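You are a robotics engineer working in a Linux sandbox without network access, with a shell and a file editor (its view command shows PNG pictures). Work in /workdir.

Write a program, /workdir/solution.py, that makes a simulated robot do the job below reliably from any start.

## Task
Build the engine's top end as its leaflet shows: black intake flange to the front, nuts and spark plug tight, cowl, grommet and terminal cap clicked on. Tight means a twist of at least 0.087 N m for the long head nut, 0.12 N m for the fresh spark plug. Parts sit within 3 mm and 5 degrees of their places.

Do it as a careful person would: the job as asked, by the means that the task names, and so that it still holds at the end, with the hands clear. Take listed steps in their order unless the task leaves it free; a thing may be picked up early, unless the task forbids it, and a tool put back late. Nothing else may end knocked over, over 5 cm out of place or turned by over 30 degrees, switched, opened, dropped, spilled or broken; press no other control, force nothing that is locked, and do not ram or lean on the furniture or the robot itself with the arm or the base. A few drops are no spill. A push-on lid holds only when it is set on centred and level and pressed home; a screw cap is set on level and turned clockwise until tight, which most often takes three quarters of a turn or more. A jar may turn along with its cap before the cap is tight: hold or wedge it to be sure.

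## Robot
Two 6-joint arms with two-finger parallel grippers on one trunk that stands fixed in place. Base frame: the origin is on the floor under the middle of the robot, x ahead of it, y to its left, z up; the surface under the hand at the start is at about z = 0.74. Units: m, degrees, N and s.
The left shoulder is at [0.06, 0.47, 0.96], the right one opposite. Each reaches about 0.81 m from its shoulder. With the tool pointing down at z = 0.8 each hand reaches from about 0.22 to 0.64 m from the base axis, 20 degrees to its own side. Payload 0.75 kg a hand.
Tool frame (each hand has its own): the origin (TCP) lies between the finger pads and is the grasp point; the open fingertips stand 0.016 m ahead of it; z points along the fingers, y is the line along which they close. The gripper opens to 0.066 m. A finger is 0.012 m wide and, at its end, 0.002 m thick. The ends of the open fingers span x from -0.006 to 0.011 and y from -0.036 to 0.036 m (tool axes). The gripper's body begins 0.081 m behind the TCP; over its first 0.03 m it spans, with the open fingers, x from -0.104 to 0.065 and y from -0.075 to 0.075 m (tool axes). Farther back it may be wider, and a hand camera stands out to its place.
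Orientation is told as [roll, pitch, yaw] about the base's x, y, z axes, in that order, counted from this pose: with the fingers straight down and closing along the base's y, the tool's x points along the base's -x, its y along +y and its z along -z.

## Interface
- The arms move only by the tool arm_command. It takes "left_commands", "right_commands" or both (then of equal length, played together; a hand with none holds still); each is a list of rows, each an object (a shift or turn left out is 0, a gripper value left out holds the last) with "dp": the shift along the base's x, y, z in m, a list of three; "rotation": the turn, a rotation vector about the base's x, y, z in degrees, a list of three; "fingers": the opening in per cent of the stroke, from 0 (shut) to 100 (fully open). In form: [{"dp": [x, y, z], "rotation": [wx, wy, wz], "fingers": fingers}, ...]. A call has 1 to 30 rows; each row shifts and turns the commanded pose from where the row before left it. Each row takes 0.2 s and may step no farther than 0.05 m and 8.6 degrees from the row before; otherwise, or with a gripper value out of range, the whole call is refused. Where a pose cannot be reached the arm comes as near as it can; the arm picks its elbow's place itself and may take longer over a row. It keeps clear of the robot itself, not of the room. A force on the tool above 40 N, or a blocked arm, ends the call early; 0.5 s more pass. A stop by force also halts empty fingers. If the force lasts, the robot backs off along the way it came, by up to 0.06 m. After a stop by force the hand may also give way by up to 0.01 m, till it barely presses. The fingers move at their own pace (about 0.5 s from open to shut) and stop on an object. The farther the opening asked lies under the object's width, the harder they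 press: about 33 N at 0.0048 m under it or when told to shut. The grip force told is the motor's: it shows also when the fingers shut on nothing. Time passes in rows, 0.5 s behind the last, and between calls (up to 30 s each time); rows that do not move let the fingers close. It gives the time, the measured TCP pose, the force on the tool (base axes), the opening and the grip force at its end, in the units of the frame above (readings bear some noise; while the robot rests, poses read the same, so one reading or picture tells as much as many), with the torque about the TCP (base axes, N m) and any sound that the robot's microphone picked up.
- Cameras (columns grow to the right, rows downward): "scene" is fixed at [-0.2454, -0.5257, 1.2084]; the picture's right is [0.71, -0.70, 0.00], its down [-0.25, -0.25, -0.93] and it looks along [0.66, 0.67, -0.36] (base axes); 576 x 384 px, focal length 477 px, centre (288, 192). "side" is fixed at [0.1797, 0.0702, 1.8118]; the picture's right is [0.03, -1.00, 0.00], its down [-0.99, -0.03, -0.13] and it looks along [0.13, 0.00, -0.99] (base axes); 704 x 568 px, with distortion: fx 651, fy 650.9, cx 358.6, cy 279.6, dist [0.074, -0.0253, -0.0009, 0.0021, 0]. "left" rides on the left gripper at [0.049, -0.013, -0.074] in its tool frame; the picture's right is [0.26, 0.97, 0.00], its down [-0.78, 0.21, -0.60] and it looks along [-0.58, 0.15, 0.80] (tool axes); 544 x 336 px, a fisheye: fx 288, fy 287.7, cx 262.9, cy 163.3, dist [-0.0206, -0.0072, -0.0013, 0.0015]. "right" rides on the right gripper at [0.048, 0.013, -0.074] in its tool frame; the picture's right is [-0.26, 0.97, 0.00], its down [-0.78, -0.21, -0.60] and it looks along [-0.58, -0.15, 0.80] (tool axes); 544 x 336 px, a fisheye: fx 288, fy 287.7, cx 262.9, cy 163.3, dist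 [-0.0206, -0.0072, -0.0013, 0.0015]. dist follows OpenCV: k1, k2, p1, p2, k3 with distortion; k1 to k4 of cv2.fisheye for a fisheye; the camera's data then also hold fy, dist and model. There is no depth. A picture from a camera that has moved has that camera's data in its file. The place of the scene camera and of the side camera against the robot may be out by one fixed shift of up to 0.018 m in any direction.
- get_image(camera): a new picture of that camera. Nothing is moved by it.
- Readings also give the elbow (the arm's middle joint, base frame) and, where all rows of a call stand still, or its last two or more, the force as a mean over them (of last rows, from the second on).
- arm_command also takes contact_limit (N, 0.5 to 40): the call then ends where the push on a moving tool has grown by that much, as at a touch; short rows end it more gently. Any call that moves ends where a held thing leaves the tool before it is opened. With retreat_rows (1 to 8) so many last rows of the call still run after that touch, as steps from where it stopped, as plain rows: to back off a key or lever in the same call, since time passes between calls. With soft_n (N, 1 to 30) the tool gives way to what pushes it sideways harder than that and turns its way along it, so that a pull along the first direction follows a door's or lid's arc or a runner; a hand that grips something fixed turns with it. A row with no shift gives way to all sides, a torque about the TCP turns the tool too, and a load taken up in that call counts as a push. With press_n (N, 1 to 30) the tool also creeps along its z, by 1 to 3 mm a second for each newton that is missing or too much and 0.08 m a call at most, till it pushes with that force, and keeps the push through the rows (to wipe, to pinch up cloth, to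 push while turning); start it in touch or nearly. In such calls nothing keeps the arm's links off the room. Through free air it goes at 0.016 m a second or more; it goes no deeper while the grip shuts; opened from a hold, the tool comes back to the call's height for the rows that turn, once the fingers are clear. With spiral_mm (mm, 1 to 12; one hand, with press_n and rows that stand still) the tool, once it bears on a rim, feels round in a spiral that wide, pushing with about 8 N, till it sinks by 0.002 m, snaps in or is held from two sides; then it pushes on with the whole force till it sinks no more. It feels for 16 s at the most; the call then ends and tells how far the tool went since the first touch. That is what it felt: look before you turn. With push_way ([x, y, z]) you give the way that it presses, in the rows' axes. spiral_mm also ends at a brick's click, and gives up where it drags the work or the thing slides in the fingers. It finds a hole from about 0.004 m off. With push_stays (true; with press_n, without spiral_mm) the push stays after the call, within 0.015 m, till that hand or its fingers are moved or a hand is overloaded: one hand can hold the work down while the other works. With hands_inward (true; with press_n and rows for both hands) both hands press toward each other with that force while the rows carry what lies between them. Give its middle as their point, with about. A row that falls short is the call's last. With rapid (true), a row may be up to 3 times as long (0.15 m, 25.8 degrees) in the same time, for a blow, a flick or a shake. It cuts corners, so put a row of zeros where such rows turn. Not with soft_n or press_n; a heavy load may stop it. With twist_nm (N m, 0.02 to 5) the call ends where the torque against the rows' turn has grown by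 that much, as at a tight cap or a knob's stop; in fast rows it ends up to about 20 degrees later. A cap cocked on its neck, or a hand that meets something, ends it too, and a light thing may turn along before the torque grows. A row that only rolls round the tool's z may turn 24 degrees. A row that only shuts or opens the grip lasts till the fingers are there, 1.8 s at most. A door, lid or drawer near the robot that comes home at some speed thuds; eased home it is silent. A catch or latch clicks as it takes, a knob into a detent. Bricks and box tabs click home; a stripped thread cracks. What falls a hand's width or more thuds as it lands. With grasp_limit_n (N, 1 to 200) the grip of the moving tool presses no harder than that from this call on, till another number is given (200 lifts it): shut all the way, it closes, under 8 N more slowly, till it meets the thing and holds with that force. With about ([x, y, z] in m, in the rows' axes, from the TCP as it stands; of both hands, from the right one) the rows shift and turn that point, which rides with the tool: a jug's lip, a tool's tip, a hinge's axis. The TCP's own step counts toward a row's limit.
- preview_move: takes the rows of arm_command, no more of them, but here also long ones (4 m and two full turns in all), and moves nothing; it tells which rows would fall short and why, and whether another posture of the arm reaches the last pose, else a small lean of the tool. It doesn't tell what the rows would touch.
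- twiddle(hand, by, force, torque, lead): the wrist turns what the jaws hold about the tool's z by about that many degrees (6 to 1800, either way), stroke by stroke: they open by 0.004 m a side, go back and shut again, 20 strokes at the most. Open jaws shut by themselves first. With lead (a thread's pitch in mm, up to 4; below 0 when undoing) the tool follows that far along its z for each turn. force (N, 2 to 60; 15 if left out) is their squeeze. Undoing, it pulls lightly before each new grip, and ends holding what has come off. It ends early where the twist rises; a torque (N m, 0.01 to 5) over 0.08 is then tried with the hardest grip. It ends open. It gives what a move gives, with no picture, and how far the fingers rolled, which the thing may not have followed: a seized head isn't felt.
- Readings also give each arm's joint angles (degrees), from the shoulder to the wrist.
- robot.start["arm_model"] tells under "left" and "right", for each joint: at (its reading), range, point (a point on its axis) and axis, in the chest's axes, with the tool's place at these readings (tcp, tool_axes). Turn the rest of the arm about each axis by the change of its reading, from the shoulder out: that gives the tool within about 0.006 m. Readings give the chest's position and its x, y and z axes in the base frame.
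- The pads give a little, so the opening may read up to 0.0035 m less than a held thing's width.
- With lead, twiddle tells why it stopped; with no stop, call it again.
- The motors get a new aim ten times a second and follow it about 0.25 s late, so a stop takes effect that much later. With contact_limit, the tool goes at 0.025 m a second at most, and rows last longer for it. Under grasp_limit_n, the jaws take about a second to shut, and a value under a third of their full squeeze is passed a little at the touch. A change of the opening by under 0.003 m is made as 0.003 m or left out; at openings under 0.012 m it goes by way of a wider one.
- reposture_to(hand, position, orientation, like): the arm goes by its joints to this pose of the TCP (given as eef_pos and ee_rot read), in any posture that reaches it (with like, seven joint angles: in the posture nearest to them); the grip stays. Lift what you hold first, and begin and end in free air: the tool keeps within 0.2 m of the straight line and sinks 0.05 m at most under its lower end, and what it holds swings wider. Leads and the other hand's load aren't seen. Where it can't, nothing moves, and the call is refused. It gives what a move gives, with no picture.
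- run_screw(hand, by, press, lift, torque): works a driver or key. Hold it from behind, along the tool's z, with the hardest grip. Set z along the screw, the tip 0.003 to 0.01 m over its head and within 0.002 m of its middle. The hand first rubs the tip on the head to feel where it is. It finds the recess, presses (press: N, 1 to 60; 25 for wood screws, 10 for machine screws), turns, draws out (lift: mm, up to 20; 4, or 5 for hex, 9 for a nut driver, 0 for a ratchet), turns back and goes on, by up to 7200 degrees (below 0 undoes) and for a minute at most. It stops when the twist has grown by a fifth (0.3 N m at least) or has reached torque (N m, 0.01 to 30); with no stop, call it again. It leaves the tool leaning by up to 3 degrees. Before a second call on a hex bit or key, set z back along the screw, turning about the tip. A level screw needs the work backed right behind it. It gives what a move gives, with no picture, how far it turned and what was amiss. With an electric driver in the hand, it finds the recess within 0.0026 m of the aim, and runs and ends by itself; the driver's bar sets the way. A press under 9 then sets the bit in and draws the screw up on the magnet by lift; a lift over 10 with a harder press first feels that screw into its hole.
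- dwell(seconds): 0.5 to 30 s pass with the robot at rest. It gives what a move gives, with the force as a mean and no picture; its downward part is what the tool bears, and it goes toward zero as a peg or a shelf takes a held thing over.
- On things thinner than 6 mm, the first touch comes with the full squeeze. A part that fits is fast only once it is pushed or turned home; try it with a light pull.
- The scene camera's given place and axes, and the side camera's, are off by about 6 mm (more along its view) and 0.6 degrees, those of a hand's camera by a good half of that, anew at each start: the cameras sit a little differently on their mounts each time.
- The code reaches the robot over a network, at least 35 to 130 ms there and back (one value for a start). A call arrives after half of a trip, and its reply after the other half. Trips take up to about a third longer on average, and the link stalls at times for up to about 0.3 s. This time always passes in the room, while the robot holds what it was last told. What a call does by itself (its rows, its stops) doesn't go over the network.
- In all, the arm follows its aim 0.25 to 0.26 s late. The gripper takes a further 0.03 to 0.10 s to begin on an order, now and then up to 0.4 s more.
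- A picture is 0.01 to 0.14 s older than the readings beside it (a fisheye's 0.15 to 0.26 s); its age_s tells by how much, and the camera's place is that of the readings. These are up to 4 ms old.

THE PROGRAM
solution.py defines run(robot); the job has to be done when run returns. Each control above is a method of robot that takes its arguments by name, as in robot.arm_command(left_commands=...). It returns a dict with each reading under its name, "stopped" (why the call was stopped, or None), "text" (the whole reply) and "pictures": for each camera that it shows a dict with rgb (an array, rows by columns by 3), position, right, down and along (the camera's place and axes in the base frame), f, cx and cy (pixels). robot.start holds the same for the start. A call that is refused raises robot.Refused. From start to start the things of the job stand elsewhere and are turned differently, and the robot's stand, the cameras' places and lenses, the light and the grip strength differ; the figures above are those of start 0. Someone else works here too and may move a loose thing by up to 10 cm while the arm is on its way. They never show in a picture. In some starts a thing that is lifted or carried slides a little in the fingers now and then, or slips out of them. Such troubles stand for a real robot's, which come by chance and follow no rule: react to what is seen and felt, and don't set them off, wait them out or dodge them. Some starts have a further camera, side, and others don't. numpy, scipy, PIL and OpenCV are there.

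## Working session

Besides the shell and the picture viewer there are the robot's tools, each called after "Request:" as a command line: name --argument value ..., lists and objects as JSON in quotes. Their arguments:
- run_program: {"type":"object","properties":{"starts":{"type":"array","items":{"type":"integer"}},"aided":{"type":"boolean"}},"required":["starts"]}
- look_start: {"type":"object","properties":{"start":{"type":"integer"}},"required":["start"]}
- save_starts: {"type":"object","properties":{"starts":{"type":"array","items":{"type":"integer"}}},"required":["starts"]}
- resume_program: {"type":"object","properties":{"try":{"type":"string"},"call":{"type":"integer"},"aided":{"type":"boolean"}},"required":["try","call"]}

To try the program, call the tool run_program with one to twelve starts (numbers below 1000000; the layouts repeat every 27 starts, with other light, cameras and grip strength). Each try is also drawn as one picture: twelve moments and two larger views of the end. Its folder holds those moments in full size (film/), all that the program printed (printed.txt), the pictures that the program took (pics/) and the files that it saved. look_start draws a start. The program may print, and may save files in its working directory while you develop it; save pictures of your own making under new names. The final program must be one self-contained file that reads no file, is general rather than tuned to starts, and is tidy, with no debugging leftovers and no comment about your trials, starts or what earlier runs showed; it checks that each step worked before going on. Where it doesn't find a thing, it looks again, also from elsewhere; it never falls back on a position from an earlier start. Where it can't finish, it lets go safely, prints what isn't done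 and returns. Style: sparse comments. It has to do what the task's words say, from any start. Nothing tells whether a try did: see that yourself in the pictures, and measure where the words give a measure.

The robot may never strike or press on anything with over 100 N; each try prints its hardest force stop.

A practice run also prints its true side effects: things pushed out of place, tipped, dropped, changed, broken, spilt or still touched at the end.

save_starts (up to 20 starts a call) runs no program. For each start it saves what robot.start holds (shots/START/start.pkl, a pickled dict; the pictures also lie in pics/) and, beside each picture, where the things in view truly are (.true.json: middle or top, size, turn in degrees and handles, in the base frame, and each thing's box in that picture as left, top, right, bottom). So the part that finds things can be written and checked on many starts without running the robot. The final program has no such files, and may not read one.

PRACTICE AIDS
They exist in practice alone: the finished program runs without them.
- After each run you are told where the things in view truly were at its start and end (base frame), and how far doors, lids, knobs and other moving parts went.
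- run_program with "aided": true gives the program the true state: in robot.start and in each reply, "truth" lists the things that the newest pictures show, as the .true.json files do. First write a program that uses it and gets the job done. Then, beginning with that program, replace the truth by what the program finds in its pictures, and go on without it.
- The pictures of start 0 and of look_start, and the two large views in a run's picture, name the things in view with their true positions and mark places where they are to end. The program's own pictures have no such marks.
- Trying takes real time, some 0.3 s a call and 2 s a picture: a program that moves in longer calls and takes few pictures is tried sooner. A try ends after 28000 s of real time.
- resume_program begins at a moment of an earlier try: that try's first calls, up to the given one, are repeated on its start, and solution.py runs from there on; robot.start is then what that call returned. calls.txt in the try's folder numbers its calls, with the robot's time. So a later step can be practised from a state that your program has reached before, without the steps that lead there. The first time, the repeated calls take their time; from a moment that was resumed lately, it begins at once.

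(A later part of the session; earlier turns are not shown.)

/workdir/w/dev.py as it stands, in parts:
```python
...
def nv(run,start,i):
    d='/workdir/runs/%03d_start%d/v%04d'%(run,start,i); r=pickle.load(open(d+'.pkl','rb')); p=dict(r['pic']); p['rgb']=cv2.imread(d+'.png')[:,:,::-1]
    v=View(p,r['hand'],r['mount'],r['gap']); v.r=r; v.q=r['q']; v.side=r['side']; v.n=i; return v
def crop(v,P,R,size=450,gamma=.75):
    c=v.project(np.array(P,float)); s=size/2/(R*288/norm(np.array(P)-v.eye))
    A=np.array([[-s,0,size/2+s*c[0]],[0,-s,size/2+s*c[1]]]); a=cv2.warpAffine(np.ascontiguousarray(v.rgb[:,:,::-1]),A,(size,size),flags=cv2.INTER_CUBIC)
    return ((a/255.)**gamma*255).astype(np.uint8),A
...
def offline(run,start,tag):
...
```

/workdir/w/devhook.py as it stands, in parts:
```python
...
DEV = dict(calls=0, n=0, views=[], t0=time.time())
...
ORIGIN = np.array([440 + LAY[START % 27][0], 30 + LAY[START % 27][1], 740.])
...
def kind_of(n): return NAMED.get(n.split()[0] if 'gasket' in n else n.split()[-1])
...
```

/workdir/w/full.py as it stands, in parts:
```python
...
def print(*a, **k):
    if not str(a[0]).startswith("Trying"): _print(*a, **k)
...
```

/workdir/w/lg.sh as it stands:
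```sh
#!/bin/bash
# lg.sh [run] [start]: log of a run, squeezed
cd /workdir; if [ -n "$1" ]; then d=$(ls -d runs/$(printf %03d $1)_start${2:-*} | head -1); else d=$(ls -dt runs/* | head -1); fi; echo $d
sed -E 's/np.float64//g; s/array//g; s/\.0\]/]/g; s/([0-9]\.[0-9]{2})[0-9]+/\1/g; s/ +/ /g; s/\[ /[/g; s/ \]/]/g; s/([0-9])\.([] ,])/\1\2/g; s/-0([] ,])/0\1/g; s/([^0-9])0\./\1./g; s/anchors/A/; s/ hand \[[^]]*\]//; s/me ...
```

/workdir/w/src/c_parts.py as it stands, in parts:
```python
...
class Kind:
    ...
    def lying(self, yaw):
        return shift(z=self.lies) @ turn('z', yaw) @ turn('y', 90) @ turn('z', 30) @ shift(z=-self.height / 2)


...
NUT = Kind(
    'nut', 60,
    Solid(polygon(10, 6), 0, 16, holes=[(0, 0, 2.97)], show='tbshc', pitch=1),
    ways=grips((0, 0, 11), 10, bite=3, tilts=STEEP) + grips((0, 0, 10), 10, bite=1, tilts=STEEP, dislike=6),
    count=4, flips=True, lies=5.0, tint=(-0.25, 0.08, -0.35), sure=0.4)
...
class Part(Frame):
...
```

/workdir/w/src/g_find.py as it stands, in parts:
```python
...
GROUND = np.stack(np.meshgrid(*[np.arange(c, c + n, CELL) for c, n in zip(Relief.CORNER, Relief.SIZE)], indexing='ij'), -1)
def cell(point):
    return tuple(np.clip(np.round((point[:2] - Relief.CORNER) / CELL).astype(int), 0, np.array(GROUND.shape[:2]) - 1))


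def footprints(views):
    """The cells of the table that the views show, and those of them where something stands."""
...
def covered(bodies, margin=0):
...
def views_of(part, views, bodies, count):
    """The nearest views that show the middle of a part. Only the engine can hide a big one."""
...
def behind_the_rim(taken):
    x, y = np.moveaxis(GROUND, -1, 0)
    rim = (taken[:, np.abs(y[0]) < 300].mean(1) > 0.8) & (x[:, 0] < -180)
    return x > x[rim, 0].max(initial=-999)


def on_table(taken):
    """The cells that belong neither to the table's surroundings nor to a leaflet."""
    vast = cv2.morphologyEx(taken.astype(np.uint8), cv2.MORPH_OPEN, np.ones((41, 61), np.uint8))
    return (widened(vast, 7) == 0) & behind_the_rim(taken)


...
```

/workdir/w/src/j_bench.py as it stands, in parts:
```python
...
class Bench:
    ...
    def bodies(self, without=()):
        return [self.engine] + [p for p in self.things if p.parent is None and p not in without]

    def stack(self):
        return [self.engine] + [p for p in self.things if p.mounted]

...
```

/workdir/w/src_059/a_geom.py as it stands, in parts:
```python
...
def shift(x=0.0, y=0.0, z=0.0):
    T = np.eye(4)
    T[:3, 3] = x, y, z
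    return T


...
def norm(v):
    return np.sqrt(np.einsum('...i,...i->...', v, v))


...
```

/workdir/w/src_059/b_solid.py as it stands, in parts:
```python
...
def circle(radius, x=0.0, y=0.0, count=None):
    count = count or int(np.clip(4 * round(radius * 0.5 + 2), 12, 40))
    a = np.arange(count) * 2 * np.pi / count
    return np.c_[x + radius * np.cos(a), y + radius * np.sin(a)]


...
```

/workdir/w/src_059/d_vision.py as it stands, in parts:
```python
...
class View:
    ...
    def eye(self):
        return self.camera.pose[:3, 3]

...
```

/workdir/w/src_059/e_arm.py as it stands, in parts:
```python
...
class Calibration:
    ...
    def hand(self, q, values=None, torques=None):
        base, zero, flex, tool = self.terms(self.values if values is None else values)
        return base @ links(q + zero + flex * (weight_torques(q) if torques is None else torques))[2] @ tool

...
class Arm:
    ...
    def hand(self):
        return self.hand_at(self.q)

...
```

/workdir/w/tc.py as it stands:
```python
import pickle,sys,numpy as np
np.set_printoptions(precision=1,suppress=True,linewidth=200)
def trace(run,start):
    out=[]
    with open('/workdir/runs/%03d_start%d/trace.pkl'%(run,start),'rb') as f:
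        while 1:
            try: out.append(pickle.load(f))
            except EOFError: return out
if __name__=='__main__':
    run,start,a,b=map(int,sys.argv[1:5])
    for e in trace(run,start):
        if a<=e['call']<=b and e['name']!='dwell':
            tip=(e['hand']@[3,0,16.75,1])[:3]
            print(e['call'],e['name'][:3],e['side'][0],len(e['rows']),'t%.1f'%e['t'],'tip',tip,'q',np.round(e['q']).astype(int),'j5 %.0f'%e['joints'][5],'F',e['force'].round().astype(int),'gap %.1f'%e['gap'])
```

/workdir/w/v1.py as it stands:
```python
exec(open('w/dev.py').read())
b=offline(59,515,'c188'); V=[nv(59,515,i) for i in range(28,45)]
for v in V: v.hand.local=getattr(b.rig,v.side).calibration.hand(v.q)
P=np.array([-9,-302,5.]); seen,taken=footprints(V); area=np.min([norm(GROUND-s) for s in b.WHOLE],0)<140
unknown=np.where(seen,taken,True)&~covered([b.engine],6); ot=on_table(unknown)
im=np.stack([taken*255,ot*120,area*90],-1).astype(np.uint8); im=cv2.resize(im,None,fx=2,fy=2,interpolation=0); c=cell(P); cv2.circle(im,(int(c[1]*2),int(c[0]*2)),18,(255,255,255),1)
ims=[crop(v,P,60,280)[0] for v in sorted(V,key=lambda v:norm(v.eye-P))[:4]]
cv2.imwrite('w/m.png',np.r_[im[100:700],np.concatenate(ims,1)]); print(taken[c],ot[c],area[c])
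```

```bash
cd /workdir; cat w/b58.py; ls runs | grep -E "^05[89]|^060" | tr '\n' ' '; grep -h "PINCH\|COPPER" runs/058_*/log.txt | cut -c1-200 | head -70
```

```text
LIMIT = 2250; TRIES = 5
def copper_lab(job, order):
    bench, seat = job.bench, job.seats[2]; kind = seat.kind
    arm, part = upset(job, seat, 0, (0,), (-40, 200)); arm = job.rig.left
    V = [(54, 0, 1.6, 0), (9.4, 0, 3, 0), (54, 0, 3, 8), (9.4, 0, 1.6, 8), (9.4, 12, 3, 0), (9.4, 0, 9.4, 0), (54, 12, 0.8, 8), (9.4, 6, 1.2, 0), (54, 0, 54, 0), (54, 26, 3, 8)]
    for width, tilt, squeeze, press in [V[i] for i in order]:
        if time.time() - DEV['t0'] > LIMIT: break
        try:
            part = bench.find(kind)[0]; views = bench.examine(arm, part); relief = bench.relief(); pl = Planner(bench, part, seat)
            tools = np.array([turn('z', a) @ shift(y=s * 22.3 * (width < 20)) @ tool_pose((-3.7 * (tilt == 0), 0, 0.4), 0, tilt) @ shift(*-TIP - [4.7, 0, 0]) for a in range(0, 360, 90) for s in (1, -1)])
            grasp = tools[effort(arm, part.pose @ tools, np.full(8, width), 40, pl.clear, pl.clear).argmin()]
            travel(arm, arm.reach(shift(z=30) @ part.pose @ grasp), relief)
            view = arm.look(); fit(part, views + [view], [], spread(2, 1.5)); part.settle(); arm.trust(view); T = part.pose @ grasp
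            arm.fingers(width + 5.5); arm.steer(shift(z=11) @ T); touch_down(arm, T)
            if press: arm.shove(TIP, [0, 0, -press])
            f = arm.reading('force'); d = offset(arm.hand, T)
            arm.fingers(width - squeeze, 200); g = [arm.gap, float(arm.reading('grip_force'))]; shot([arm.look()], [], part)
            try: lift(arm, 12)
            except Trouble: pass
            arm.rig.call('dwell', seconds=1.0); shot([arm.look()], [], part)
            log('PINCH', width, tilt, squeeze, press, 'F', f.round(), d.round(1), np.round(g, 1), '-> gap %.1f' % arm.gap, arm.reading('grip_force'), true_of('copper'))
            arm.fingers(width + 9); lift(arm, 30)
        except Trouble as trouble: log('TROUBLE', trouble)
def SPECIAL(job):
    k = {324: 0, 325: 1, 334: 2, 338: 3, 327: 4, 328: 5, 336: 6, 342: 7, 344: 8, 330: 9, 343: 10, 346: 11}[START]
    if k < 4:
        if attempt(job, 1, 90, ((0,), (90, 270), (180,), (0,))[k]):
            if attempt(job, 3, (112, 90, 112, 90)[k], (0, 90, 180, 270)):
                attempt(job, 13, 90, ((0, 180), (90, 270))[k % 2])
                attempt(job, 14, (112, 112, 90, 112)[k], (0, 180))
    elif k < 9:
        attempt(job, 1); attempt(job, 3)
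        for j, i in enumerate(np.roll([4, 9, 12, 6, 11, 15], k)):
            DROP[job.seats[i].kind] = [(38, 60, 48, 75, 42)[(j + 2 * k) % 5]]
            if i == 15: job.seats[15].gates = [(200, 190)]
            attempt(job, i)
    else:
        if k == 11:
            DROP[BASE_GASKET] = [0.1, 0.25, 0.6]; attempt(job, 0)
        copper_lab(job, np.roll(np.arange(8), 3 * k).tolist() + [9, 8])
058_start324 058_start325 058_start327 058_start328 058_start330 058_start334 058_start336 058_start338 058_start342 058_start343 058_start344 058_start346 059_start504 059_start505 059_start506 059_start507 059_start508 059_start509 059_start510 059_start512 059_start515 059_start520 059_start522 059_start530 060_start540 060_start541 060_start542 060_start544 060_start546 060_start549 060_start552 060_start553 060_start557 060_start560 060_start561 060_start564 [279|57] PINCH 9.4 0 9.4 0 F [-4.  3.  5.] [-0.1 -0.2  0.1  0.7  0.6 -0. ] [ 9.  32.7] -> gap 0.0 25.2 [(array([-21., 195.,   1.]), -180.0, 0)]
[309|62] PINCH 54 12 0.8 8 F [-2.  2. 16.] [ 0.1  0.1 -0.2  0.3 -0.9 -0. ] [52.8 30.8] -> gap 53.1 0.0 [(array([-17., 167.,   1.]), 170.0, 0)]
[367|73] PINCH 54 0 1.6 0 F [-5.  4.  4.] [ 0.  -0.2 -0.1  0.8  0.3  0.1] [53.4  6.4] -> gap 51.5 0.0 [(array([-18., 167.,   1.]), 170.0, 0)]
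[409|78] PINCH 9.4 0 3 0 F [-4.  5.  6.] [-0.  -0.2  0.1  0.9  0.5  1.1] [5.4 0.1] -> gap 5.4 0.2 [(array([-16., 165.,   1.]), 169.0, 0)]
[442|83] PINCH 54 0 3 8 F [-3.  3. 16.] [ 0.1 -0.  -0.1  1.1  0.5 -0.1] [53.4 12.7] -> gap 49.6 0.0 [(array([-17., 165.,   1.]), 169.0, 0)]
[472|88] PINCH 9.4 0 1.6 8 F [-1. -0. 16.] [ 0.1 -0.2  0.2  1.1  0.1 -0.3] [ 9.3 18.3] -> gap 7.4 0.1 [(array([-14., 164.,   1.]), 170.0, 0)]
[506|93] PINCH 9.4 12 3 0 F [-4.  2.  4.] [-0.1 -0.1 -0.3 -0.4 -0.9  0.2] [ 8.6 12.5] -> gap 5.4 0.0 [(array([-13., 165.,   1.]), 170.0, 0)]
[538|98] PINCH 54 26 3 8 F [ 2. -3. 19.] [-0.2 -0.4  0.   0.9  0.1  0.2] [53.4 11.6] -> gap 49.6 0.0 [(array([-13., 167.,   1.]), 170.0, 0)]
[570|103] PINCH 54 0 54 0 F [-5.  4.  5.] [-0.2 -0.   0.3  1.2 -0.1 -0.2] [52.8 33.2] -> gap 0.0 26.1 [(array([-10., 146.,   1.]), 166.0, 0)]
[258|53] PINCH 54 0 3 8 F [-4.  5. 17.] [ 0.1  0.   0.1  1.1 -0.1 -0.4] [53.2 10.7] -> gap 49.4 0.0 [(array([-48., 133.,   1.]), -17.0, 0)]
[301|58] PINCH 9.4 0 1.6 8 F [ 0. -1. 16.] [ 0.1 -0.4  0.1  1.9  0.3  0.5] [8.  1.5] -> gap 7.6 0.0 [(array([-46., 131.,   1.]), -18.0, 0)]
[333|63] PINCH 9.4 12 3 0 F [-6.  4.  6.] [ 0.2 -0.1 -0.4  0.2 -1.  -0.3] [ 8.7 11.3] -> gap 5.3 0.0 [(array([-46., 130.,   1.]), -18.0, 0)]
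[362|68] PINCH 9.4 0 9.4 0 F [-5.  4.  3.] [-0.   0.1 -0.   0.7  0.6 -0.1] [ 9.1 28.3] -> gap 0.0 22.7 [(array([-54., 126.,   1.]), -38.0, 0)]
[392|73] PINCH 54 12 0.8 8 F [-1.  2. 17.] [-0.  -0.1  0.2  0.7  0.2 -0.4] [54.  2.] -> gap 54.0 2.4 [(array([-56., 124.,  12.]), -38.0, 0)]
[421|78] PINCH 9.4 6 1.2 0 F [-4.  4.  4.] [-0.1  0.   0.1  0.1  0.2 -0.8] [9.1 4.6] -> gap 7.2 0.1 [(array([-55., 124.,   1.]), -38.0, 0)]
[454|83] PINCH 54 0 1.6 0 F [-6.  5.  6.] [-0.  -0.1  0.1  1.1 -0.  -0.4] [53.6  3.9] -> gap 53.6 3.8 [(array([-55., 124.,  12.]), -38.0, 0)]
[482|88] PINCH 9.4 0 3 0 F [-4.  5.  5.] [ 0.  -0.   0.1  0.5  0.5 -0. ] [ 9.1 17. ] -> gap 6.1 0.1 [(array([-55., 123.,   1.]), -38.0, 0)]
[517|93] PINCH 54 26 3 8 F [-6.  5. 19.] [-0.1  0.1  0.5  1.4 -0.1  0.1] [53.2 10.5] -> gap 49.4 0.0 [(array([-55., 122.,   1.]), -37.0, 0)]
[554|98] PINCH 54 0 54 0 F [-5.  4.  4.] [-0.1 -0.1  0.1  0.7  0.7 -0.2] [52.8 27.8] -> gap 0.0 15.5 [(array([-55., 122.,   1.]), -38.0, 0)]
[520|93] PINCH 9.4 6 1.2 0 F [-5.  2.  3.] [-0.  -0.1  0.2  1.   0.5 -0.4] [9.2 0.1] -> gap 9.2 0.1 [(array([-14., 211.,   1.]), -75.0, 0)]
[563|98] PINCH 54 0 1.6 0 F [-5.  3.  5.] [-0.1 -0.1  0.2  1.   0.4  0.4] [53.6  4.9] -> gap 52.0 0.0 [(array([-14., 211.,   1.]), -75.0, 0)]
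[591|103] PINCH 9.4 0 3 0 F [-5.  3.  3.] [-0.1 -0.1  0.2  0.9  0.1 -0.4] [ 9.3 14.4] -> gap 6.8 0.0 [(array([-14., 209.,   1.]), -75.0, 0)]
[635|108] PINCH 54 0 3 8 F [-0.  2. 17.] [ 0.1 -0.1  0.   1.1  1.3 -0. ] [53.4 11.4] -> gap 49.5 0.1 [(array([-14., 209.,   1.]), -75.0, 0)]
[671|113] PINCH 9.4 0 1.6 8 F [-1.  2. 17.] [ 0.  -0.1  0.1  0.7  0.4 -0.7] [ 9.2 16.4] -> gap 7.7 0.0 [(array([-15., 207.,   1.]), -76.0, 0)]
[700|118] PINCH 9.4 12 3 0 F [-6.  4.  5.] [-0.3  0.1  0.5  0.6  0.6 -0.3] [ 8.6 11.8] -> gap 7.3 0.0 [(array([-15., 207.,   1.]), -76.0, 0)]
[731|123] PINCH 9.4 0 9.4 0 F [-5.  4.  4.] [-0.  -0.  -0.1  0.7  0.7 -0.8] [ 8.9 30.9] -> gap 0.0 23.8 [(array([  3., 209.,   1.]), -78.0, 0)]
[789|134] PINCH 54 26 3 8 F [-3.  4. 18.] [-0.1 -0.   0.1  1.3  0.1  0.3] [53.4 11.7] -> gap 49.4 0.1 [(array([  3., 209.,   1.]), -77.0, 0)]
[822|139] PINCH 54 0 54 0 F [-4.  3.  4.] [-0.  -0.1  0.1  1.   0.3 -0. ] [52.9 31.4] -> gap 0.0 23.6 [(array([  5., 208.,   1.]), -77.0, 0)]
```

```bash
cd /workdir; cat w/v2.py; cat w/dr.sh; for s in 553 557; do echo == $s; grep -n "DROP\|search\|STOPPED\|found washer\|examine\|TROUBLE" runs/060_start$s/log.txt | cut -c1-170 | head -50; done
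```

```text
exec(open('w/v1.py').read().split("im=np.stack")[0])
print([(p.kind.name,p.middle.round()) for p in b.things if norm(p.middle-P)<90])
ground=taken&area&ot; free=ground&~covered(b.bodies(),4)
poses=list(placements(NUT,NUT.rests,free)); near=[T for T in poses if norm(Part(NUT,T).middle-P)<15]; print(len(poses),len(near))
nvw=nearest_views(V,P,5); print([(v.n,round(norm(v.eye-P)),v.project(P).round()) for v in nvw])
f=detect(NUT,near,V,b.bodies(),lambda p:True); print([(s,p.middle,lean(p.pose),has_its_colour(p,nvw[:3])) for s,p in f])
T=shift(-9,-302)@NUT.lying(1); p=Part(NUT,T); print(fit(p,nvw[:4],[],spread([1.5,1.5,5],[3,3,.6])),p.middle, has_its_colour(p,nvw[:3]))
for v in nvw:
    e=v.outline(p); Pp=carry(p.pose,e[:,:3]); side=unit(np.cross(Pp-v.eye,e[:,3:]@p.pose[:3,:3].T)); Pp=np.r_[Pp+1.5*side,Pp-1.5*side]
    print(v.n,np.median(v.at(v.tints,v.project(Pp[hidden(p,Pp+60*unit(Pp-v.eye),v.eye)])),0))
cv2.imwrite('w/m.png',np.concatenate([over(v,P,25,[p],280) for v in nvw],1))
#!/bin/bash
# dr.sh run start kind : drop stories
/workdir/w/lg.sh $1 $2 | awk -v K="$3" '/=== deliver/{on=index($0,K)>0} /examine grommet/{on=0} on' | grep -E "=== deliver|\] plan|\] gap|TROUBLE|STOPPED|DROP|examine|set down|check|search|found $3|force on" | awk '!(/ plan /&&p==substr($0,index($0," way "))){print} / plan /{p=substr($0,index($0," way "))} /===/{p=""}' | sed -E 's/^\[([0-9]+)\|([0-9]+)\] === deliver ([0-9]+) .*/\n#\3@\1|\2/; s/^\[[0-9|]+\] //; s/examine [a-z ]+(right|left) \[\(\(([.0-9]+)\), \(\[[^]]*\]\), ([0-9]+)\)\] (TRUE\[[^]]*\])?.*/ex \2 l\3 \4/; s/examine [a-z ]+\[\].*/ex-/; s/plan [a-z ]+(right|left) cost/\1/; s/ direct [0-9inf]+//; s/ w [0-9.]+ end [0-9]+//; s/ for [0-9.]+ force//; s/ miss .*//; s/TROUBLE the part was.*//; s/TROUBLE the [a-z]+ (gasket )?/!/;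 s/set down.*/SET/; s/check [a-z ]+ ([.0-9]+) .*/SEAT \1/; s/ from the fingers//; s/ the washer//; s/ lean 0//; s/found [a-z ]+\[\]//; s/found [a-z ]+/f/; s/search ([0-9]+) \(([0-9]+), (.).*/s\1\3/; s/DROP [a-z ]+/DROP/; s/is no longer.*/gone/; s/ pick [0-9]+//; s/ tilt [0-9]+//' | tr -d '(),' | awk '{ if ($1 ~ /^#/) printf "\n%s ", $0; else if (NF) printf "%s; ", $0 }' | cut -c1-${4:-240}; echo
== 553
8:[188|45] found washer rack [(np.float64(0.74), array([-155., -225.,    7.]), 1)]
13:[188|45] found washer [(np.float64(1.0), array([-155., -203.,   16.]), 4), (np.float64(1.0), array([-155., -291.,   16.]), 3), (np.float64(1.0), array([-153., -259.,  
16:[199|47] examine barrel left [(np.float64(0.86), array([ 0.46, -0.44, -0.03]), 0)] TRUE[-20. 160.  24.] err[ 0.8 -0.2 -0.3] yaw -0 tilt 0
35:[283|66] examine head left [(np.float64(0.78), array([0.12, 0.32, 0.3 ]), 1)] TRUE[-53. 285.  14.] err[ 1.1  0.6 -0.9] yaw -0 tilt 0
50:[345|79] examine washer right [(np.float64(0.89), array([-0.36, -0.37, -0.32]), 2)] TRUE[-155. -203.   16.] err[-0.4 -0.4 -0.4] yaw 0 tilt 0
55:[363|80] DROP washer [-37. -83. 142.]
57:[364|80] TROUBLE the part was dropped on purpose 
59:[385|84] found washer [(np.float64(0.89), array([-34., -74.,   1.]), 2)]
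61:[394|86] examine washer right [(np.float64(0.86), array([-0.25, -0.11, -0.31]), 1)] TRUE[-34. -74.   1.] err[-0.3 -0.2 -0.6] yaw 0 tilt 180
69:[422|87] TROUBLE the fingers missed the washer 
72:[431|89] examine washer right [(np.float64(0.86), array([ 0.17, -0.17, -0.1 ]), 1)] TRUE[-34. -74.   1.] err[-0.1  0.3 -1.6] yaw 0 tilt 180
81:[467|92] examine washer right [(np.float64(0.88), array([-0.13,  0.18, -0.22]), 2)] TRUE[-155. -202.   16.] err[-0.4 -0.7 -0.4] yaw -0 tilt 180
95:[522|103] examine washer right [(np.float64(0.89), array([-0.01, -0.23, -0.21]), 2)] TRUE[-155. -159.   16.] err[-0.2 -0.1 -0.4] yaw 0 tilt 0
100:[542|104] DROP washer [-91. -94. 105.]
102:[543|104] TROUBLE the part was dropped on purpose 
104:[564|108] found washer [(np.float64(0.95), array([-97., -99.,   1.]), 4)]
106:[573|110] examine washer right [(np.float64(0.84), array([-0.14, -0.08, -0.56]), 1)] TRUE[-97. -99.   1.] err[-0.5 -0.  -0.9] yaw -0 tilt 0
117:[613|113] examine washer right [(np.float64(0.9), array([ 0.54,  0.54, -0.22]), 2)] TRUE[-153. -201.   16.] err[-0.8 -0.8 -0.4] yaw 0 tilt 0
131:[666|124] examine washer right [(np.float64(0.9), array([-0.69, -0.75, -0.27]), 1)] TRUE[-155. -291.   16.] err[-0.6 -0.7 -0.6] yaw -0 tilt 0
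136:[682|125] DROP washer [-22.  -2. 212.]
137:[684|125] TROUBLE the part was dropped on purpose 
140:[701|127] TROUBLE the washer is not on its seat 
142:[719|130] found washer []
143:[719|130] search 4 (170, False) [-155. -225.]
144:[736|134] found washer []
145:[736|134] search 3 (170, False) [ 61. 541.]
146:[751|137] found washer []
147:[751|137] search 3 (170, False) [ -29. -314.]
148:[766|140] found washer []
149:[766|140] search 18 (280, False) [-20.   5.]
150:[836|156] found washer []
151:[836|156] search 6 (230, True) [-20.  20.]
152:[866|162] found washer []
153:[866|162] search 3 (170, False) [ 61. 542.]
154:[881|165] found washer []
155:[881|165] search 3 (170, False) [-152.  574.]
156:[894|168] found washer []
157:[894|168] search 3 (170, False) [ 204. -107.]
158:[909|171] found washer []
159:[909|171] search 3 (170, False) [92. -2.]
160:[922|174] found washer []
161:[922|174] search 18 (240, False) [15. 75.]
162:[1000|192] found washer []
163:[1000|192] STOPPED the washer cannot be found
166:[1009|194] examine washer right [(np.float64(1.0), array([-0.5 , -0.67, -0.28]), 1)] TRUE[-153. -259.    7.] err[-1.  -0.7 -0.6] yaw -0 tilt 0
171:[1025|195] DROP washer [-151. -189.   41.]
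172:[1026|195] TROUBLE the part was dropped on purpose 
174:[1047|199] found washer [(np.float64(0.98), array([-153., -187.,    7.]), 2)]
176:[1056|201] examine washer right [(np.float64(1.0), array([-0.47, -0.31, -0.33]), 1)] TRUE[-152. -187.    7.] err[-1.1 -0.3 -0.5] yaw 0 tilt 0
185:[1091|204] examine washer right [(np.float64(0.91), array([-0.01,  0.23, -0.27]), 1)] TRUE[-154. -158.   16.] err[-0.  -0.  -0.5] yaw 0 tilt 0
== 557
8:[188|45] found washer rack [(np.float64(0.65), array([-156., -225.,    7.]), 0)]
13:[188|45] found washer [(np.float64(1.0), array([-155., -291.,   16.]), 5), (np.float64(0.99), array([-157., -191.,    7.]), 2), (np.float64(0.97), array([-155., -247.,
16:[199|47] examine barrel left [(np.float64(0.92), array([0.08, 0.3 , 0.14]), 0)] TRUE[ 86. 180.  24.] err[ 0.7  0.  -0.1] yaw -0 tilt 0
27:[242|52] examine barrel left [(np.float64(0.85), array([ 0.46, -0.29,  0.  ]), 0)] TRUE[-176.   76.   24.] err[ 4.5 -3.6  0. ] yaw 180 tilt 0
45:[315|68] examine head left [(np.float64(0.85), array([0.34, 0.43, 0.5 ]), 1)] TRUE[-27. 273.  14.] err[ 0.6  0.9 -0.6] yaw -0 tilt 0
60:[377|81] examine washer right [(np.float64(0.91), array([ 0.12,  0.01, -0.1 ]), 3)] TRUE[-155. -159.   16.] err[-0.4 -0.1 -0. ] yaw -0 tilt 0
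65:[395|82] DROP washer [ -4.   1. 208.]
66:[396|82] TROUBLE the part was dropped on purpose 
69:[414|84] TROUBLE the washer is not on its seat 
71:[432|87] found washer []
72:[432|87] search 4 (170, False) [-156. -225.]
73:[449|91] found washer []
74:[449|91] search 3 (170, False) [   5. -146.]
75:[462|94] found washer []
76:[462|94] search 3 (170, False) [  67. -306.]
77:[475|97] found washer []
78:[475|97] search 18 (280, False) [-20.   5.]
79:[545|113] found washer []
80:[545|113] search 6 (230, True) [21. 19.]
81:[571|118] found washer []
82:[571|118] search 3 (170, False) [291. 227.]
83:[586|121] found washer []
84:[586|121] search 3 (170, False) [-95. 173.]
85:[599|124] found washer []
86:[599|124] search 3 (170, False) [ 62. 540.]
87:[612|127] found washer []
88:[612|127] search 3 (170, False) [ 271. -307.]
89:[627|130] found washer []
90:[627|130] search 3 (170, False) [  67. -303.]
91:[640|133] found washer []
92:[640|133] search 18 (240, False) [15. 75.]
93:[718|151] found washer []
94:[718|151] STOPPED the washer cannot be found
97:[727|153] examine washer right [(np.float64(0.92), array([-0.23, -0.26,  0.21]), 3)] TRUE[-155. -247.   16.] err[-0.7 -0.4  0.1] yaw -0 tilt 0
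102:[743|154] DROP washer [ -82. -138.  208.]
104:[744|154] TROUBLE the part was dropped on purpose 
106:[761|157] found washer [(np.float64(1.0), array([ -49., -134.,    1.]), 2)]
108:[770|159] examine washer right [(np.float64(0.85), array([-0.03, -0.01, -0.35]), 1)] TRUE[ -49. -134.    1.] err[ 0.  -0.4 -0.6] yaw -0 tilt 0
121:[817|162] examine washer right [(np.float64(0.9), array([ 0.81, -0.21,  0.19]), 1)] TRUE[-153. -159.   16.] err[-0.8 -0.6 -0. ] yaw 0 tilt 0
135:[873|173] examine washer right [(np.float64(0.91), array([-0.21, -0.34,  0.29]), 4)] TRUE[-155. -291.   16.] err[-0.7 -0.4  0.2] yaw 0 tilt 0
138:[877|174] TROUBLE the washer seems to have moved 
141:[886|176] examine washer right [(np.float64(0.92), array([0.08, 0.15, 0.02]), 4)] TRUE[-155. -291.   16.] err[-0.8 -0.3 -0. ] yaw 0 tilt 0
146:[902|177] DROP washer [ -33. -144.  139.]
148:[903|177] TROUBLE the part was dropped on purpose 
150:[924|181] found washer []
151:[924|181] search 4 (170, False) [-156. -225.]
152:[941|185] found washer []
153:[941|185] search 3 (170, False) [  48. -318.]
154:[954|188] found washer []
155:[954|188] search 3 (170, False) [356. 322.]
```

```bash
cd /workdir; cat > w/v7.py <<'E'
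exec(open('w/dev.py').read())
rows=[]
for s,rng,P in (553,[125,126,156,158,160],(-22,-4,146)),(557,[82,83,113,115,117],(-7,1,159)):
    rows.append(np.concatenate([crop(nv(60,s,i),P,45,260)[0] for i in rng],1))
cv2.imwrite('w/m.png',np.concatenate(rows))
E
python w/v7.py; for s in 549 560 564 542; do echo == $s; grep -n "DROP\|search.*True\|STOPPED\|not on its" runs/060_start$s/log.txt | cut -c1-120 | head -14; done; sed -n 150,175p runs/060_start557/log.txt | grep "True"
```

```text
== 549
81:[454|95] DROP nut [  0. -69. 157.]
86:[473|97] TROUBLE the nut is not on its seat 
100:[613|127] search 6 (230, True) [19. 18.]
120:[839|174] STOPPED the nut cannot be found
128:[865|177] DROP nut [-117.  -84.   92.]
169:[1009|197] DROP nut [-15.  17. 246.]
174:[1029|199] TROUBLE the nut is not on its seat 
204:[1223|237] DROP nut [-44. -27. 224.]
209:[1242|239] TROUBLE the nut is not on its seat 
== 560
66:[392|84] DROP nut [ -5.   0. 302.]
71:[412|86] TROUBLE the nut is not on its seat 
85:[550|116] search 6 (230, True) [18. 18.]
106:[760|163] STOPPED the nut cannot be found
114:[785|166] DROP nut [-86. -54. 134.]
174:[1032|194] DROP nut [ -71. -161.   77.]
200:[1157|212] DROP nut [-25. -87. 187.]
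== 564
54:[346|77] DROP nut [ -85. -145.  118.]
80:[454|95] DROP nut [-10. -95.  33.]
197:[702|125] DROP nut [-23.  -4. 258.]
202:[719|127] TROUBLE the nut is not on its seat 
226:[816|144] DROP nut [-12. -60. 154.]
231:[833|146] TROUBLE the nut is not on its seat 
268:[993|165] TROUBLE the nut is not on its seat 
303:[1194|202] STOPPED the nut could not be fitted
== 542
65:[388|81] DROP nut [ -84. -125.   55.]
89:[491|98] DROP nut [ -70. -195.   71.]
132:[586|118] STOPPED the nut could not be fitted
178:[667|136] STOPPED the nut could not be fitted
186:[690|139] DROP nut [  6. -98.  87.]
[1037|207] search 6 (230, True) [ -28. -130.]
```

View /workdir/w/m.png

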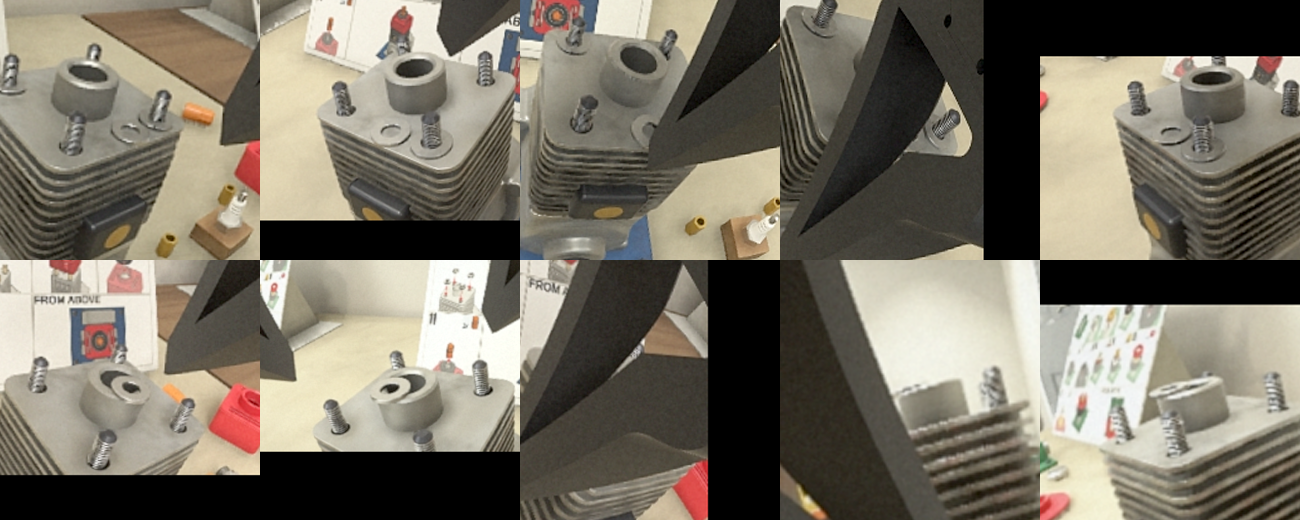

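```bash
cd /workdir; cat w/slips.py; for r in 50 51 52 53 54 55 56 57 58 59 60; do python w/slips.py $r 2>/dev/null | cut -c1-200; done | head -70
```

```text
import sys,glob,re; sys.path.insert(0,'/workdir/w')
from tc import *
run=int(sys.argv[1])
for d in sorted(glob.glob('/workdir/runs/%03d_start*'%run)):
    s=int(d.split('start')[-1]); T={e['call']:e for e in trace(run,s)}; g=None
    for l in open(d+'/log.txt'):
        m=re.match(r'\[(\d+)\|',l)
        if not m: continue
        c=int(m[1])
        if ' gap ' in l and ' for ' in l: g=c
        if 'slipped' in l:
            e=T[c]; p=T[max(k for k in T if k<c)]; f=lambda e:(e['hand']@[3,0,16.75,1])[:3].round().astype(int)
            print(s,c,l.split()[3],'+%d'%(c-g),e['name'][:3],len(e['rows']),f(p),'->',f(e),'gap %.1f->%.1f'%(p['gap'],e['gap']),str(e['stopped'])[8:18])
216 279 base +4 arm 13 [-151  269   54] -> [-133  267   38] gap 59.7->31.9 in row 13 
217 345 washer +1 rep 0 [-158 -219    6] -> [-158 -218   11] gap 12.5->0.0 (right han
217 798 washer +1 rep 0 [-160 -217    6] -> [-161 -217   10] gap 15.7->0.0 
217 1404 washer +2 rep 0 [-160 -216    9] -> [-159 -215   10] gap 10.9->0.0 (right han
217 1738 washer +1 rep 0 [-160 -217    6] -> [-160 -217    9] gap 15.7->0.0 
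219 496 spark +3 rep 0 [ -25 -152   41] -> [ -23 -151   70] gap 18.9->0.0 (right han
222 647 washer +2 rep 0 [-154 -234    9] -> [-154 -234   10] gap 10.5->0.0 (right han
222 686 washer +1 rep 0 [-158 -277    6] -> [-159 -278    9] gap 15.7->0.0 
222 717 washer +1 rep 0 [-156 -192    6] -> [-156 -192    9] gap 14.0->0.0 
222 767 washer +2 rep 0 [-148 -228   10] -> [-148 -228   10] gap 11.6->0.0 (right han
222 898 washer +1 rep 0 [-160 -278    6] -> [-162 -277    9] gap 14.3->0.0 
222 954 washer +2 rep 0 [-150 -229   10] -> [-150 -229   10] gap 11.6->0.0 (right han
223 729 washer +2 rep 0 [-159 -217   10] -> [-158 -217   11] gap 10.7->0.0 (right han
223 780 washer +1 rep 0 [-161 -219    5] -> [-161 -219    9] gap 14.8->0.0 
238 225 washer +4 arm 6 [-108 -272   80] -> [-104 -277   27] gap 12.7->0.0 in row 6 (
238 875 washer +1 rep 0 [-154 -216    7] -> [-154 -216   10] gap 12.5->0.0 (right han
238 925 washer +1 rep 0 [-154 -215    7] -> [-152 -215   10] gap 12.7->0.0 (right han
238 978 washer +2 rep 0 [-155 -216   10] -> [-155 -216   11] gap 11.0->0.0 (right han
238 1027 washer +2 rep 0 [-154 -216   10] -> [-154 -216   10] gap 9.7->0.0 (right han
238 1108 washer +1 rep 0 [-156 -216    7] -> [-157 -216   10] gap 15.2->0.0 
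238 1273 washer +2 rep 0 [-160 -217    9] -> [-158 -216   13] gap 10.3->0.0 (right han
231 837 grommet +1 rep 0 [118 -49   9] -> [117 -50   9] gap 36.3->35.0 (right han
249 811 washer +3 arm 20 [-154 -273   35] -> [-152 -287   36] gap 12.7->10.9 in row 17 
257 1160 spark +3 rep 0 [ -25 -150   45] -> [ -24 -149   70] gap 21.6->4.0 
260 313 barrel +4 arm 30 [ 84 178  67] -> [ -3 117  96] gap 57.5->0.0 in row 8 (
264 1091 nut +26 rep 0 [ 19 -25 164] -> [ 31   2 186] gap 9.0->0.0 (right han
267 365 copper +4 arm 21 [-132  179   43] -> [-18  60 176] gap 53.4->33.0 in row 13 
267 414 copper +1 rep 0 [-41  91   2] -> [-43  93   4] gap 53.7->52.2 (left hand
267 460 copper +1 rep 0 [-42  91   2] -> [-44  93   4] gap 53.7->52.2 (left hand
267 506 copper +1 rep 0 [-43  91   3] -> [-44  93   5] gap 53.7->52.5 (left hand
267 548 copper +1 rep 0 [-43  91   3] -> [-43  92   5] gap 53.4->51.3 (left hand
267 594 copper +1 rep 0 [-43  92   3] -> [-43  92   7] gap 53.7->52.5 (left hand
267 843 washer +27 arm 30 [-20 -19 156] -> [-19 -20 169] gap 7.2->0.0 in row 1 (
267 961 washer +30 rep 0 [-22 -22 154] -> [-22 -23 165] gap 6.9->0.0 (left hand
279 354 copper +2 rep 0 [-137  188   10] -> [-137  187   25] gap 53.6->42.0 (right han
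279 1857 cowl +3 arm 26 [-172   57   61] -> [-121   59  127] gap 35.9->0.0 in row 5 (
279 2032 grommet +1 rep 0 [ 90 -95   7] -> [ 90 -95   7] gap 37.8->37.8 (right han
291 700 nut +3 arm 30 [ -93 -181   36] -> [ -69 -109  112] gap 9.0->0.0 in row 15 
294 579 washer +3 arm 20 [-152 -259   35] -> [-149 -242   36] gap 13.3->10.8 in row 4 (
309 1257 nut +13 rep 0 [-122   19   36] -> [-125   20   30] gap 10.4->0.0 (right han
325 551 cowl +4 rep 0 [-68 119  83] -> [-68 119 109] gap 35.9->0.0 (left hand
334 747 grommet +3 rep 0 [  -9 -245   47] -> [  -9 -245   46] gap 38.0->37.6 (right han
342 1274 spark +4 arm 30 [   6 -158   49] -> [   6 -158  130] gap 17.6->0.0 in row 5 (
344 1080 washer +3 arm 20 [-155 -233   28] -> [-154 -216   30] gap 12.5->11.1 in row 5 (
504 1799 grommet +2 rep 0 [116 -99  10] -> [118 -97  17] gap 38.1->38.1 (right han
505 1770 grommet +1 rep 0 [  49 -165    7] -> [  50 -164    7] gap 37.7->37.8 (right han
530 2073 cowl +3 arm 26 [ -93 -105   61] -> [ -92 -104   67] gap 36.6->0.0 in row 1 (
544 500 copper +1 rep 0 [-89  75   0] -> [-88  74   5] gap 53.8->52.6 (left hand
544 558 copper +1 rep 0 [-84  75   1] -> [-83  74   5] gap 53.5->52.6 (left hand
```

```bash
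cd /workdir; cat w/u5.py; cat w/u4.py; sed -n 1,110p w/src/d_vision.py
```

```text
# u5.py k n : survey check on the k-th of n shares of all full runs
exec(open('w/dev.py').read())
cv2.setNumThreads(1)
D=[d for d in sorted(glob.glob('runs/0[5-9][0-9]_start*')) if int(d[5:8])>=55]
D=D[int(sys.argv[1])::int(sys.argv[2])] if len(sys.argv)==3 and int(sys.argv[2])<9 else [d for d in D if d.split('start')[-1] in sys.argv[1:]]
for d in D:
    run,start=int(d[5:8]),int(d.split('start')[-1]); C=[int(os.path.basename(f)[1:-6]) for f in glob.glob(d+'/c*.state')]
    if not C or min(C)>260: continue
    b=offline(run,start,'c%d'%min(C)); V=[]; i=DEV['n']-1
    for side in 'right','left':
        while (v:=nv(run,start,i)).side==side: V.insert(0,v); i-=1
    for v in V: v.hand.local=getattr(b.rig,v.side).calibration.hand(v.q)
    T={tuple(t['centre']):t for v in V for t in v.r['truth'] if kind_of(t['name'])}
    b.things=[]; b.unknown[:]=True; b.unseen[:]=True; L={}; log=lambda *a:L.update({a[1]:a[2]}); t0=time.time(); out=''
    b.take_in(V,np.min([norm(GROUND - spot) for spot in b.WHOLE], 0) < 140)
    for t in T.values():
        k=kind_of(t['name']); P=np.array(t['centre'])*1e3-ORIGIN; c=[p for p in b.things if p.kind is k]; p=min(c,key=lambda p:norm(P-p.middle)) if c else None
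        if abs(P[1])<400 and (p is None or norm(P-p.middle)>3.5+3*(k is BARREL)): out+=' | %s %s %s'%(t['name'],P.round(),'none' if p is None else (p.middle-P).round())
    for k,P in (RACK,(-155,-225)),(BLOCK,(-25,-150)),(RAILS,(-135,225)):
        if not any(p.kind is k and norm(p.middle[:2]-P)<3.5 for p in b.things): out+=' | '+k.name
    low=sorted((f[0]-k.sure,k.name) for k in KINDS for f in L[k.name] if not(k is WASHER and f[2]>20))[0]
    print(run,start,'L%d'%(start%27),len(V),len(b.things),'%.0fs'%(time.time()-t0),'%.2f %s'%low,out,flush=True)
exec(open('w/dev.py').read())
cv2.setNumThreads(1)
for s in map(int,sys.argv[1:]):
    b,V=survey(s); t=time.time(); truth=b.things; b.things=[]; log=lambda *a:None
    b.take_in(V,np.min([norm(GROUND - spot) for spot in b.WHOLE], 0) < 140); out=''
    for q in truth+[Part(RACK, shift(-155, -225)), Part(BLOCK, shift(-25, -150)), Part(RAILS, shift(-135, 225))]:
        c=[p for p in b.things if p.kind is q.kind]; p=min(c,key=lambda p:norm(q.middle-p.middle)) if c else None
        if p is None or norm(q.middle-p.middle)>3.5 or abs(min(lean(p.pose),180-lean(p.pose))-lean(q.pose))>15: out+=' | %s %s %s'%(q.kind.name,q.middle.round(),'none' if p is None else '%s lean %.0f/%.0f'%((p.middle-q.middle).round(),lean(p.pose),lean(q.pose)))
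    print(s,len(b.things),'%.0fs'%(time.time()-t),out,flush=True)
    #pickle.dump(([(p.kind.name,p.local) for p in b.things],b.unknown),open('/tmp/det%d.pkl'%s,'wb'))


# ---------------------------------------------------------------- pictures

def sample(image, uv):
    uv = uv.astype(np.float32)
    return cv2.remap(image, uv[..., 0], uv[..., 1], cv2.INTER_CUBIC, borderMode=cv2.BORDER_REPLICATE)


class View:
    """A hand camera's picture, with the frames of the hand and the camera when it was taken."""
    BINS, PAD = 8, 70

    def __init__(self, picture, hand, mount, gap):
        self.rgb = np.ascontiguousarray(picture['rgb'])
        self.focal = np.array([picture['f'], picture.get('fy', picture['f'])])
        self.centre = np.array([picture['cx'], picture['cy']])
        self.bend = np.r_[np.asarray(picture['dist'])[3::-1], 1.0]
        self.size = np.array(self.rgb.shape[1::-1])
        self.hand, self.gap = Frame(hand), gap
        self.camera = Frame(mount, parent=self.hand)
        self.tone = cv2.GaussianBlur(np.sqrt(self.rgb.astype(np.float32) + 8) * 16, (0, 0), 0.6)
        self.clear = self.clear_of_fingers()

    @property
    def eye(self):
        return self.camera.pose[:3, 3]

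    def project(self, points):
        X = carry(inverse(self.camera.pose), points)
        r = norm(X[..., :2]) + 1e-9
        angle = np.arctan2(r, X[..., 2])
        return X[..., :2] * (angle * np.polyval(self.bend, np.minimum(angle, 1.4) ** 2) / r)[..., None] * self.focal + self.centre

    def ray(self, uv):
        x = (np.asarray(uv, float) - self.centre) / self.focal
        angle = r = norm(x)[..., None] + 1e-9
        for _ in range(5):
            angle = r / np.polyval(self.bend, angle ** 2)
        return np.concatenate([x / r * np.sin(angle), np.cos(angle)], -1) @ self.camera.pose[:3, :3].T

    def on_level(self, uv, z):
        way = self.ray(uv)
        return self.eye + way * (z - self.eye[2]) / np.minimum(way[..., 2:], -1e-3)

    @cached_property
    def tints(self):
        """Brightness, redness and blueness of each pixel as logarithms, counted from those of the table."""
        rgb = np.log(cv2.GaussianBlur(self.rgb.astype(np.float32), (0, 0), 0.8) + 6)
        v, u = np.nonzero(self.clear[::6, ::6])
        x, y, _ = self.on_level(6 * np.c_[u, v], 0).T
        table = (np.abs(x + 30) < 180) & (np.abs(y - 30) < 330)
        r, g, b = np.moveaxis(rgb - np.median(rgb[6 * v, 6 * u][table | (table.sum() < 80)], 0), -1, 0)
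        return np.stack([g, r - g, b - g], -1)

    @cached_property
    def bare(self):
        """Where the picture shows the bare table: wide, smooth patches of its colour."""
        tone = cv2.GaussianBlur(self.tone, (0, 0), 0.9)
        slope = norm(np.concatenate([cv2.Sobel(tone, -1, 1, 0), cv2.Sobel(tone, -1, 0, 1)], -1)) / 8
        light, red, blue = np.moveaxis(self.tints, -1, 0)
        smooth = self.clear & (slope < max(2.2, 3 * np.median(slope[self.clear])))
        smooth &= (np.abs(red) < 0.2) & (np.abs(blue) < 0.25) & (light > -0.9)
        smooth = cv2.morphologyEx(smooth.astype(np.uint8), cv2.MORPH_OPEN, np.ones((5, 5), np.uint8))
        labels = cv2.connectedComponents(smooth, connectivity=4)[1]
        area = np.bincount(labels.ravel())
        table = (area > 1500) & (np.abs(np.bincount(labels.ravel(), (blue - red).ravel())) < 0.12 * area)
        return cv2.dilate(table[labels] * smooth, np.ones((3, 3), np.uint8)) > 0

    def clear_of_fingers(self):
        mask = np.zeros(self.size[::-1], np.uint8)
        for solid in finger_solids(self.gap):
            a, b = solid.corners[:, None], solid.corners[None]
            points = np.concatenate([(a + t * (b - a)).reshape(-1, 3) for t in (0, 0.25, 0.5)])
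            uv = self.project(carry(self.hand.pose, points))
            cv2.fillConvexPoly(mask, cv2.convexHull(np.round(uv).astype(np.int32)), 1)
        mask = cv2.dilate(mask, np.ones((5, 5), np.uint8))
        v, u = np.indices(mask.shape)
        mask[norm((np.stack([u, v], -1) - self.centre) / self.focal) > LENS_RIM] = 1
        mask[:3] = mask[-3:] = mask[:, :3] = mask[:, -3:] = 1
        return mask == 0

    def at(self, image, uv):
        i = np.clip(np.round(uv).astype(int), 0, self.size - 1)
        return image[i[..., 1], i[..., 0]]

    def shows(self, uv):
        return self.at(self.clear, uv)

    def outline(self, body, blockers=()):
        """The body's edge points that this camera should see, as rows of point and tangent in the body's frame."""
        T = body.pose
        edges = body.shape.edges[body.shape.facing(carry(inverse(T), self.eye))]
        edges = edges[self.shows(self.project(carry(T, edges[:, :3])))]
        for other in [body] + [b for b in blockers if b is not body]:
            back = inverse(other.pose)
            edges = edges[~other.shape.hides(carry(back @ T, edges[:, :3]), carry(back, self.eye))]
        return edges[:, :6]

    def across(self, T, edges):
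        """World points, their pixels, the edges' normals in the picture and the pixel shift along these per mm."""
        P, tangent = carry(T, edges[:, :3]), edges[:, 3:6] @ T[:3, :3].T
        side = unit(np.cross(P - self.eye, tangent))
        uv, ahead, aside = self.project(np.stack([P, P + 0.1 * tangent, P + 0.1 * side]))
        normal = unit(ahead - uv)[:, ::-1] * [1, -1]
        return P, uv, normal, side * ((aside - uv) * normal).sum(1)[:, None] / 0.1

    def find_edges(self, uv, normal, reach):
        """Distance along each normal to the likeliest edge, and how much that edge counts."""
        steps = np.arange(-reach - 1, reach + 1.01, 0.5)
```

```bash
cd /workdir; cat > w/v8.py <<'E'
exec(open('w/dev.py').read())
cv2.setNumThreads(1)
def views_for(run,start):
    d='runs/%03d_start%d'%(run,start); C=[int(os.path.basename(f)[1:-6]) for f in glob.glob(d+'/c*.state')]
    b=offline(run,start,'c%d'%min(C)); V=[]; i=DEV['n']-1
    for side in 'right','left':
        while (v:=nv(run,start,i)).side==side: V.insert(0,v); i-=1
    for v in V: v.hand.local=getattr(b.rig,v.side).calibration.hand(v.q)
    return b,V
if __name__=='__main__' and len(sys.argv)<2:
  rows=[]
  for run,start in (56,277),(56,279),(57,301),(58,346):
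    b,V=views_for(run,start)
    T={tuple(t['centre']):t for v in V for t in v.r['truth'] if kind_of(t['name']) is NUT}
    seen,taken=footprints(V); area=np.min([norm(GROUND-s) for s in b.WHOLE],0)<140; unknown=np.where(seen,taken,True)&~covered([b.engine],6); ot=on_table(unknown)
    for t in T.values():
        P=np.array(t['centre'])*1e3-ORIGIN
        if P[0]>-190: continue
        p=Part(NUT,shift(*P[:2])@(NUT.lying(t['yaw']) if P[2]<6.5 else np.eye(4))); c=cell(P); others=[x for x in b.bodies() if getattr(x,'kind',0) is not NUT]
        W=views_of(p,V,others,4)
        print(run,start,'L',start%27,P.round(),'seen',seen[c],'taken',taken[c],'area',area[c],'on_table',ot[c],'rim',behind_the_rim(unknown)[c],[(v.n,round(norm(v.eye-P))) for v in W])
    im=np.stack([unknown*255,ot*120,area*90],-1).astype(np.uint8); cv2.circle(im,(int(c[1]),int(c[0])),12,(255,255,255),1); rows.append(im[40:340])
  cv2.imwrite('w/m.png',np.r_[np.concatenate(rows[:2],1),np.concatenate(rows[2:],1)])
E
python w/v8.py
```

```text
56 277 L 7 [-196. -140.    8.] seen True taken True area True on_table True rim True [(38, 271), (29, 462)]
56 279 L 9 [-210. -165.    8.] seen True taken True area True on_table True rim True [(38, 272)]
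56 279 L 9 [-204. -206.    5.] seen True taken True area True on_table True rim True [(38, 279), (39, 286)]
57 301 L 4 [-196. -241.    8.] seen True taken True area True on_table True rim True [(39, 275), (38, 283)]
57 301 L 4 [-207. -184.    8.] seen True taken True area True on_table True rim True [(38, 273), (39, 291)]
58 346 L 22 [-212. -164.    8.] seen True taken True area True on_table True rim True [(38, 273), (39, 299)]
```

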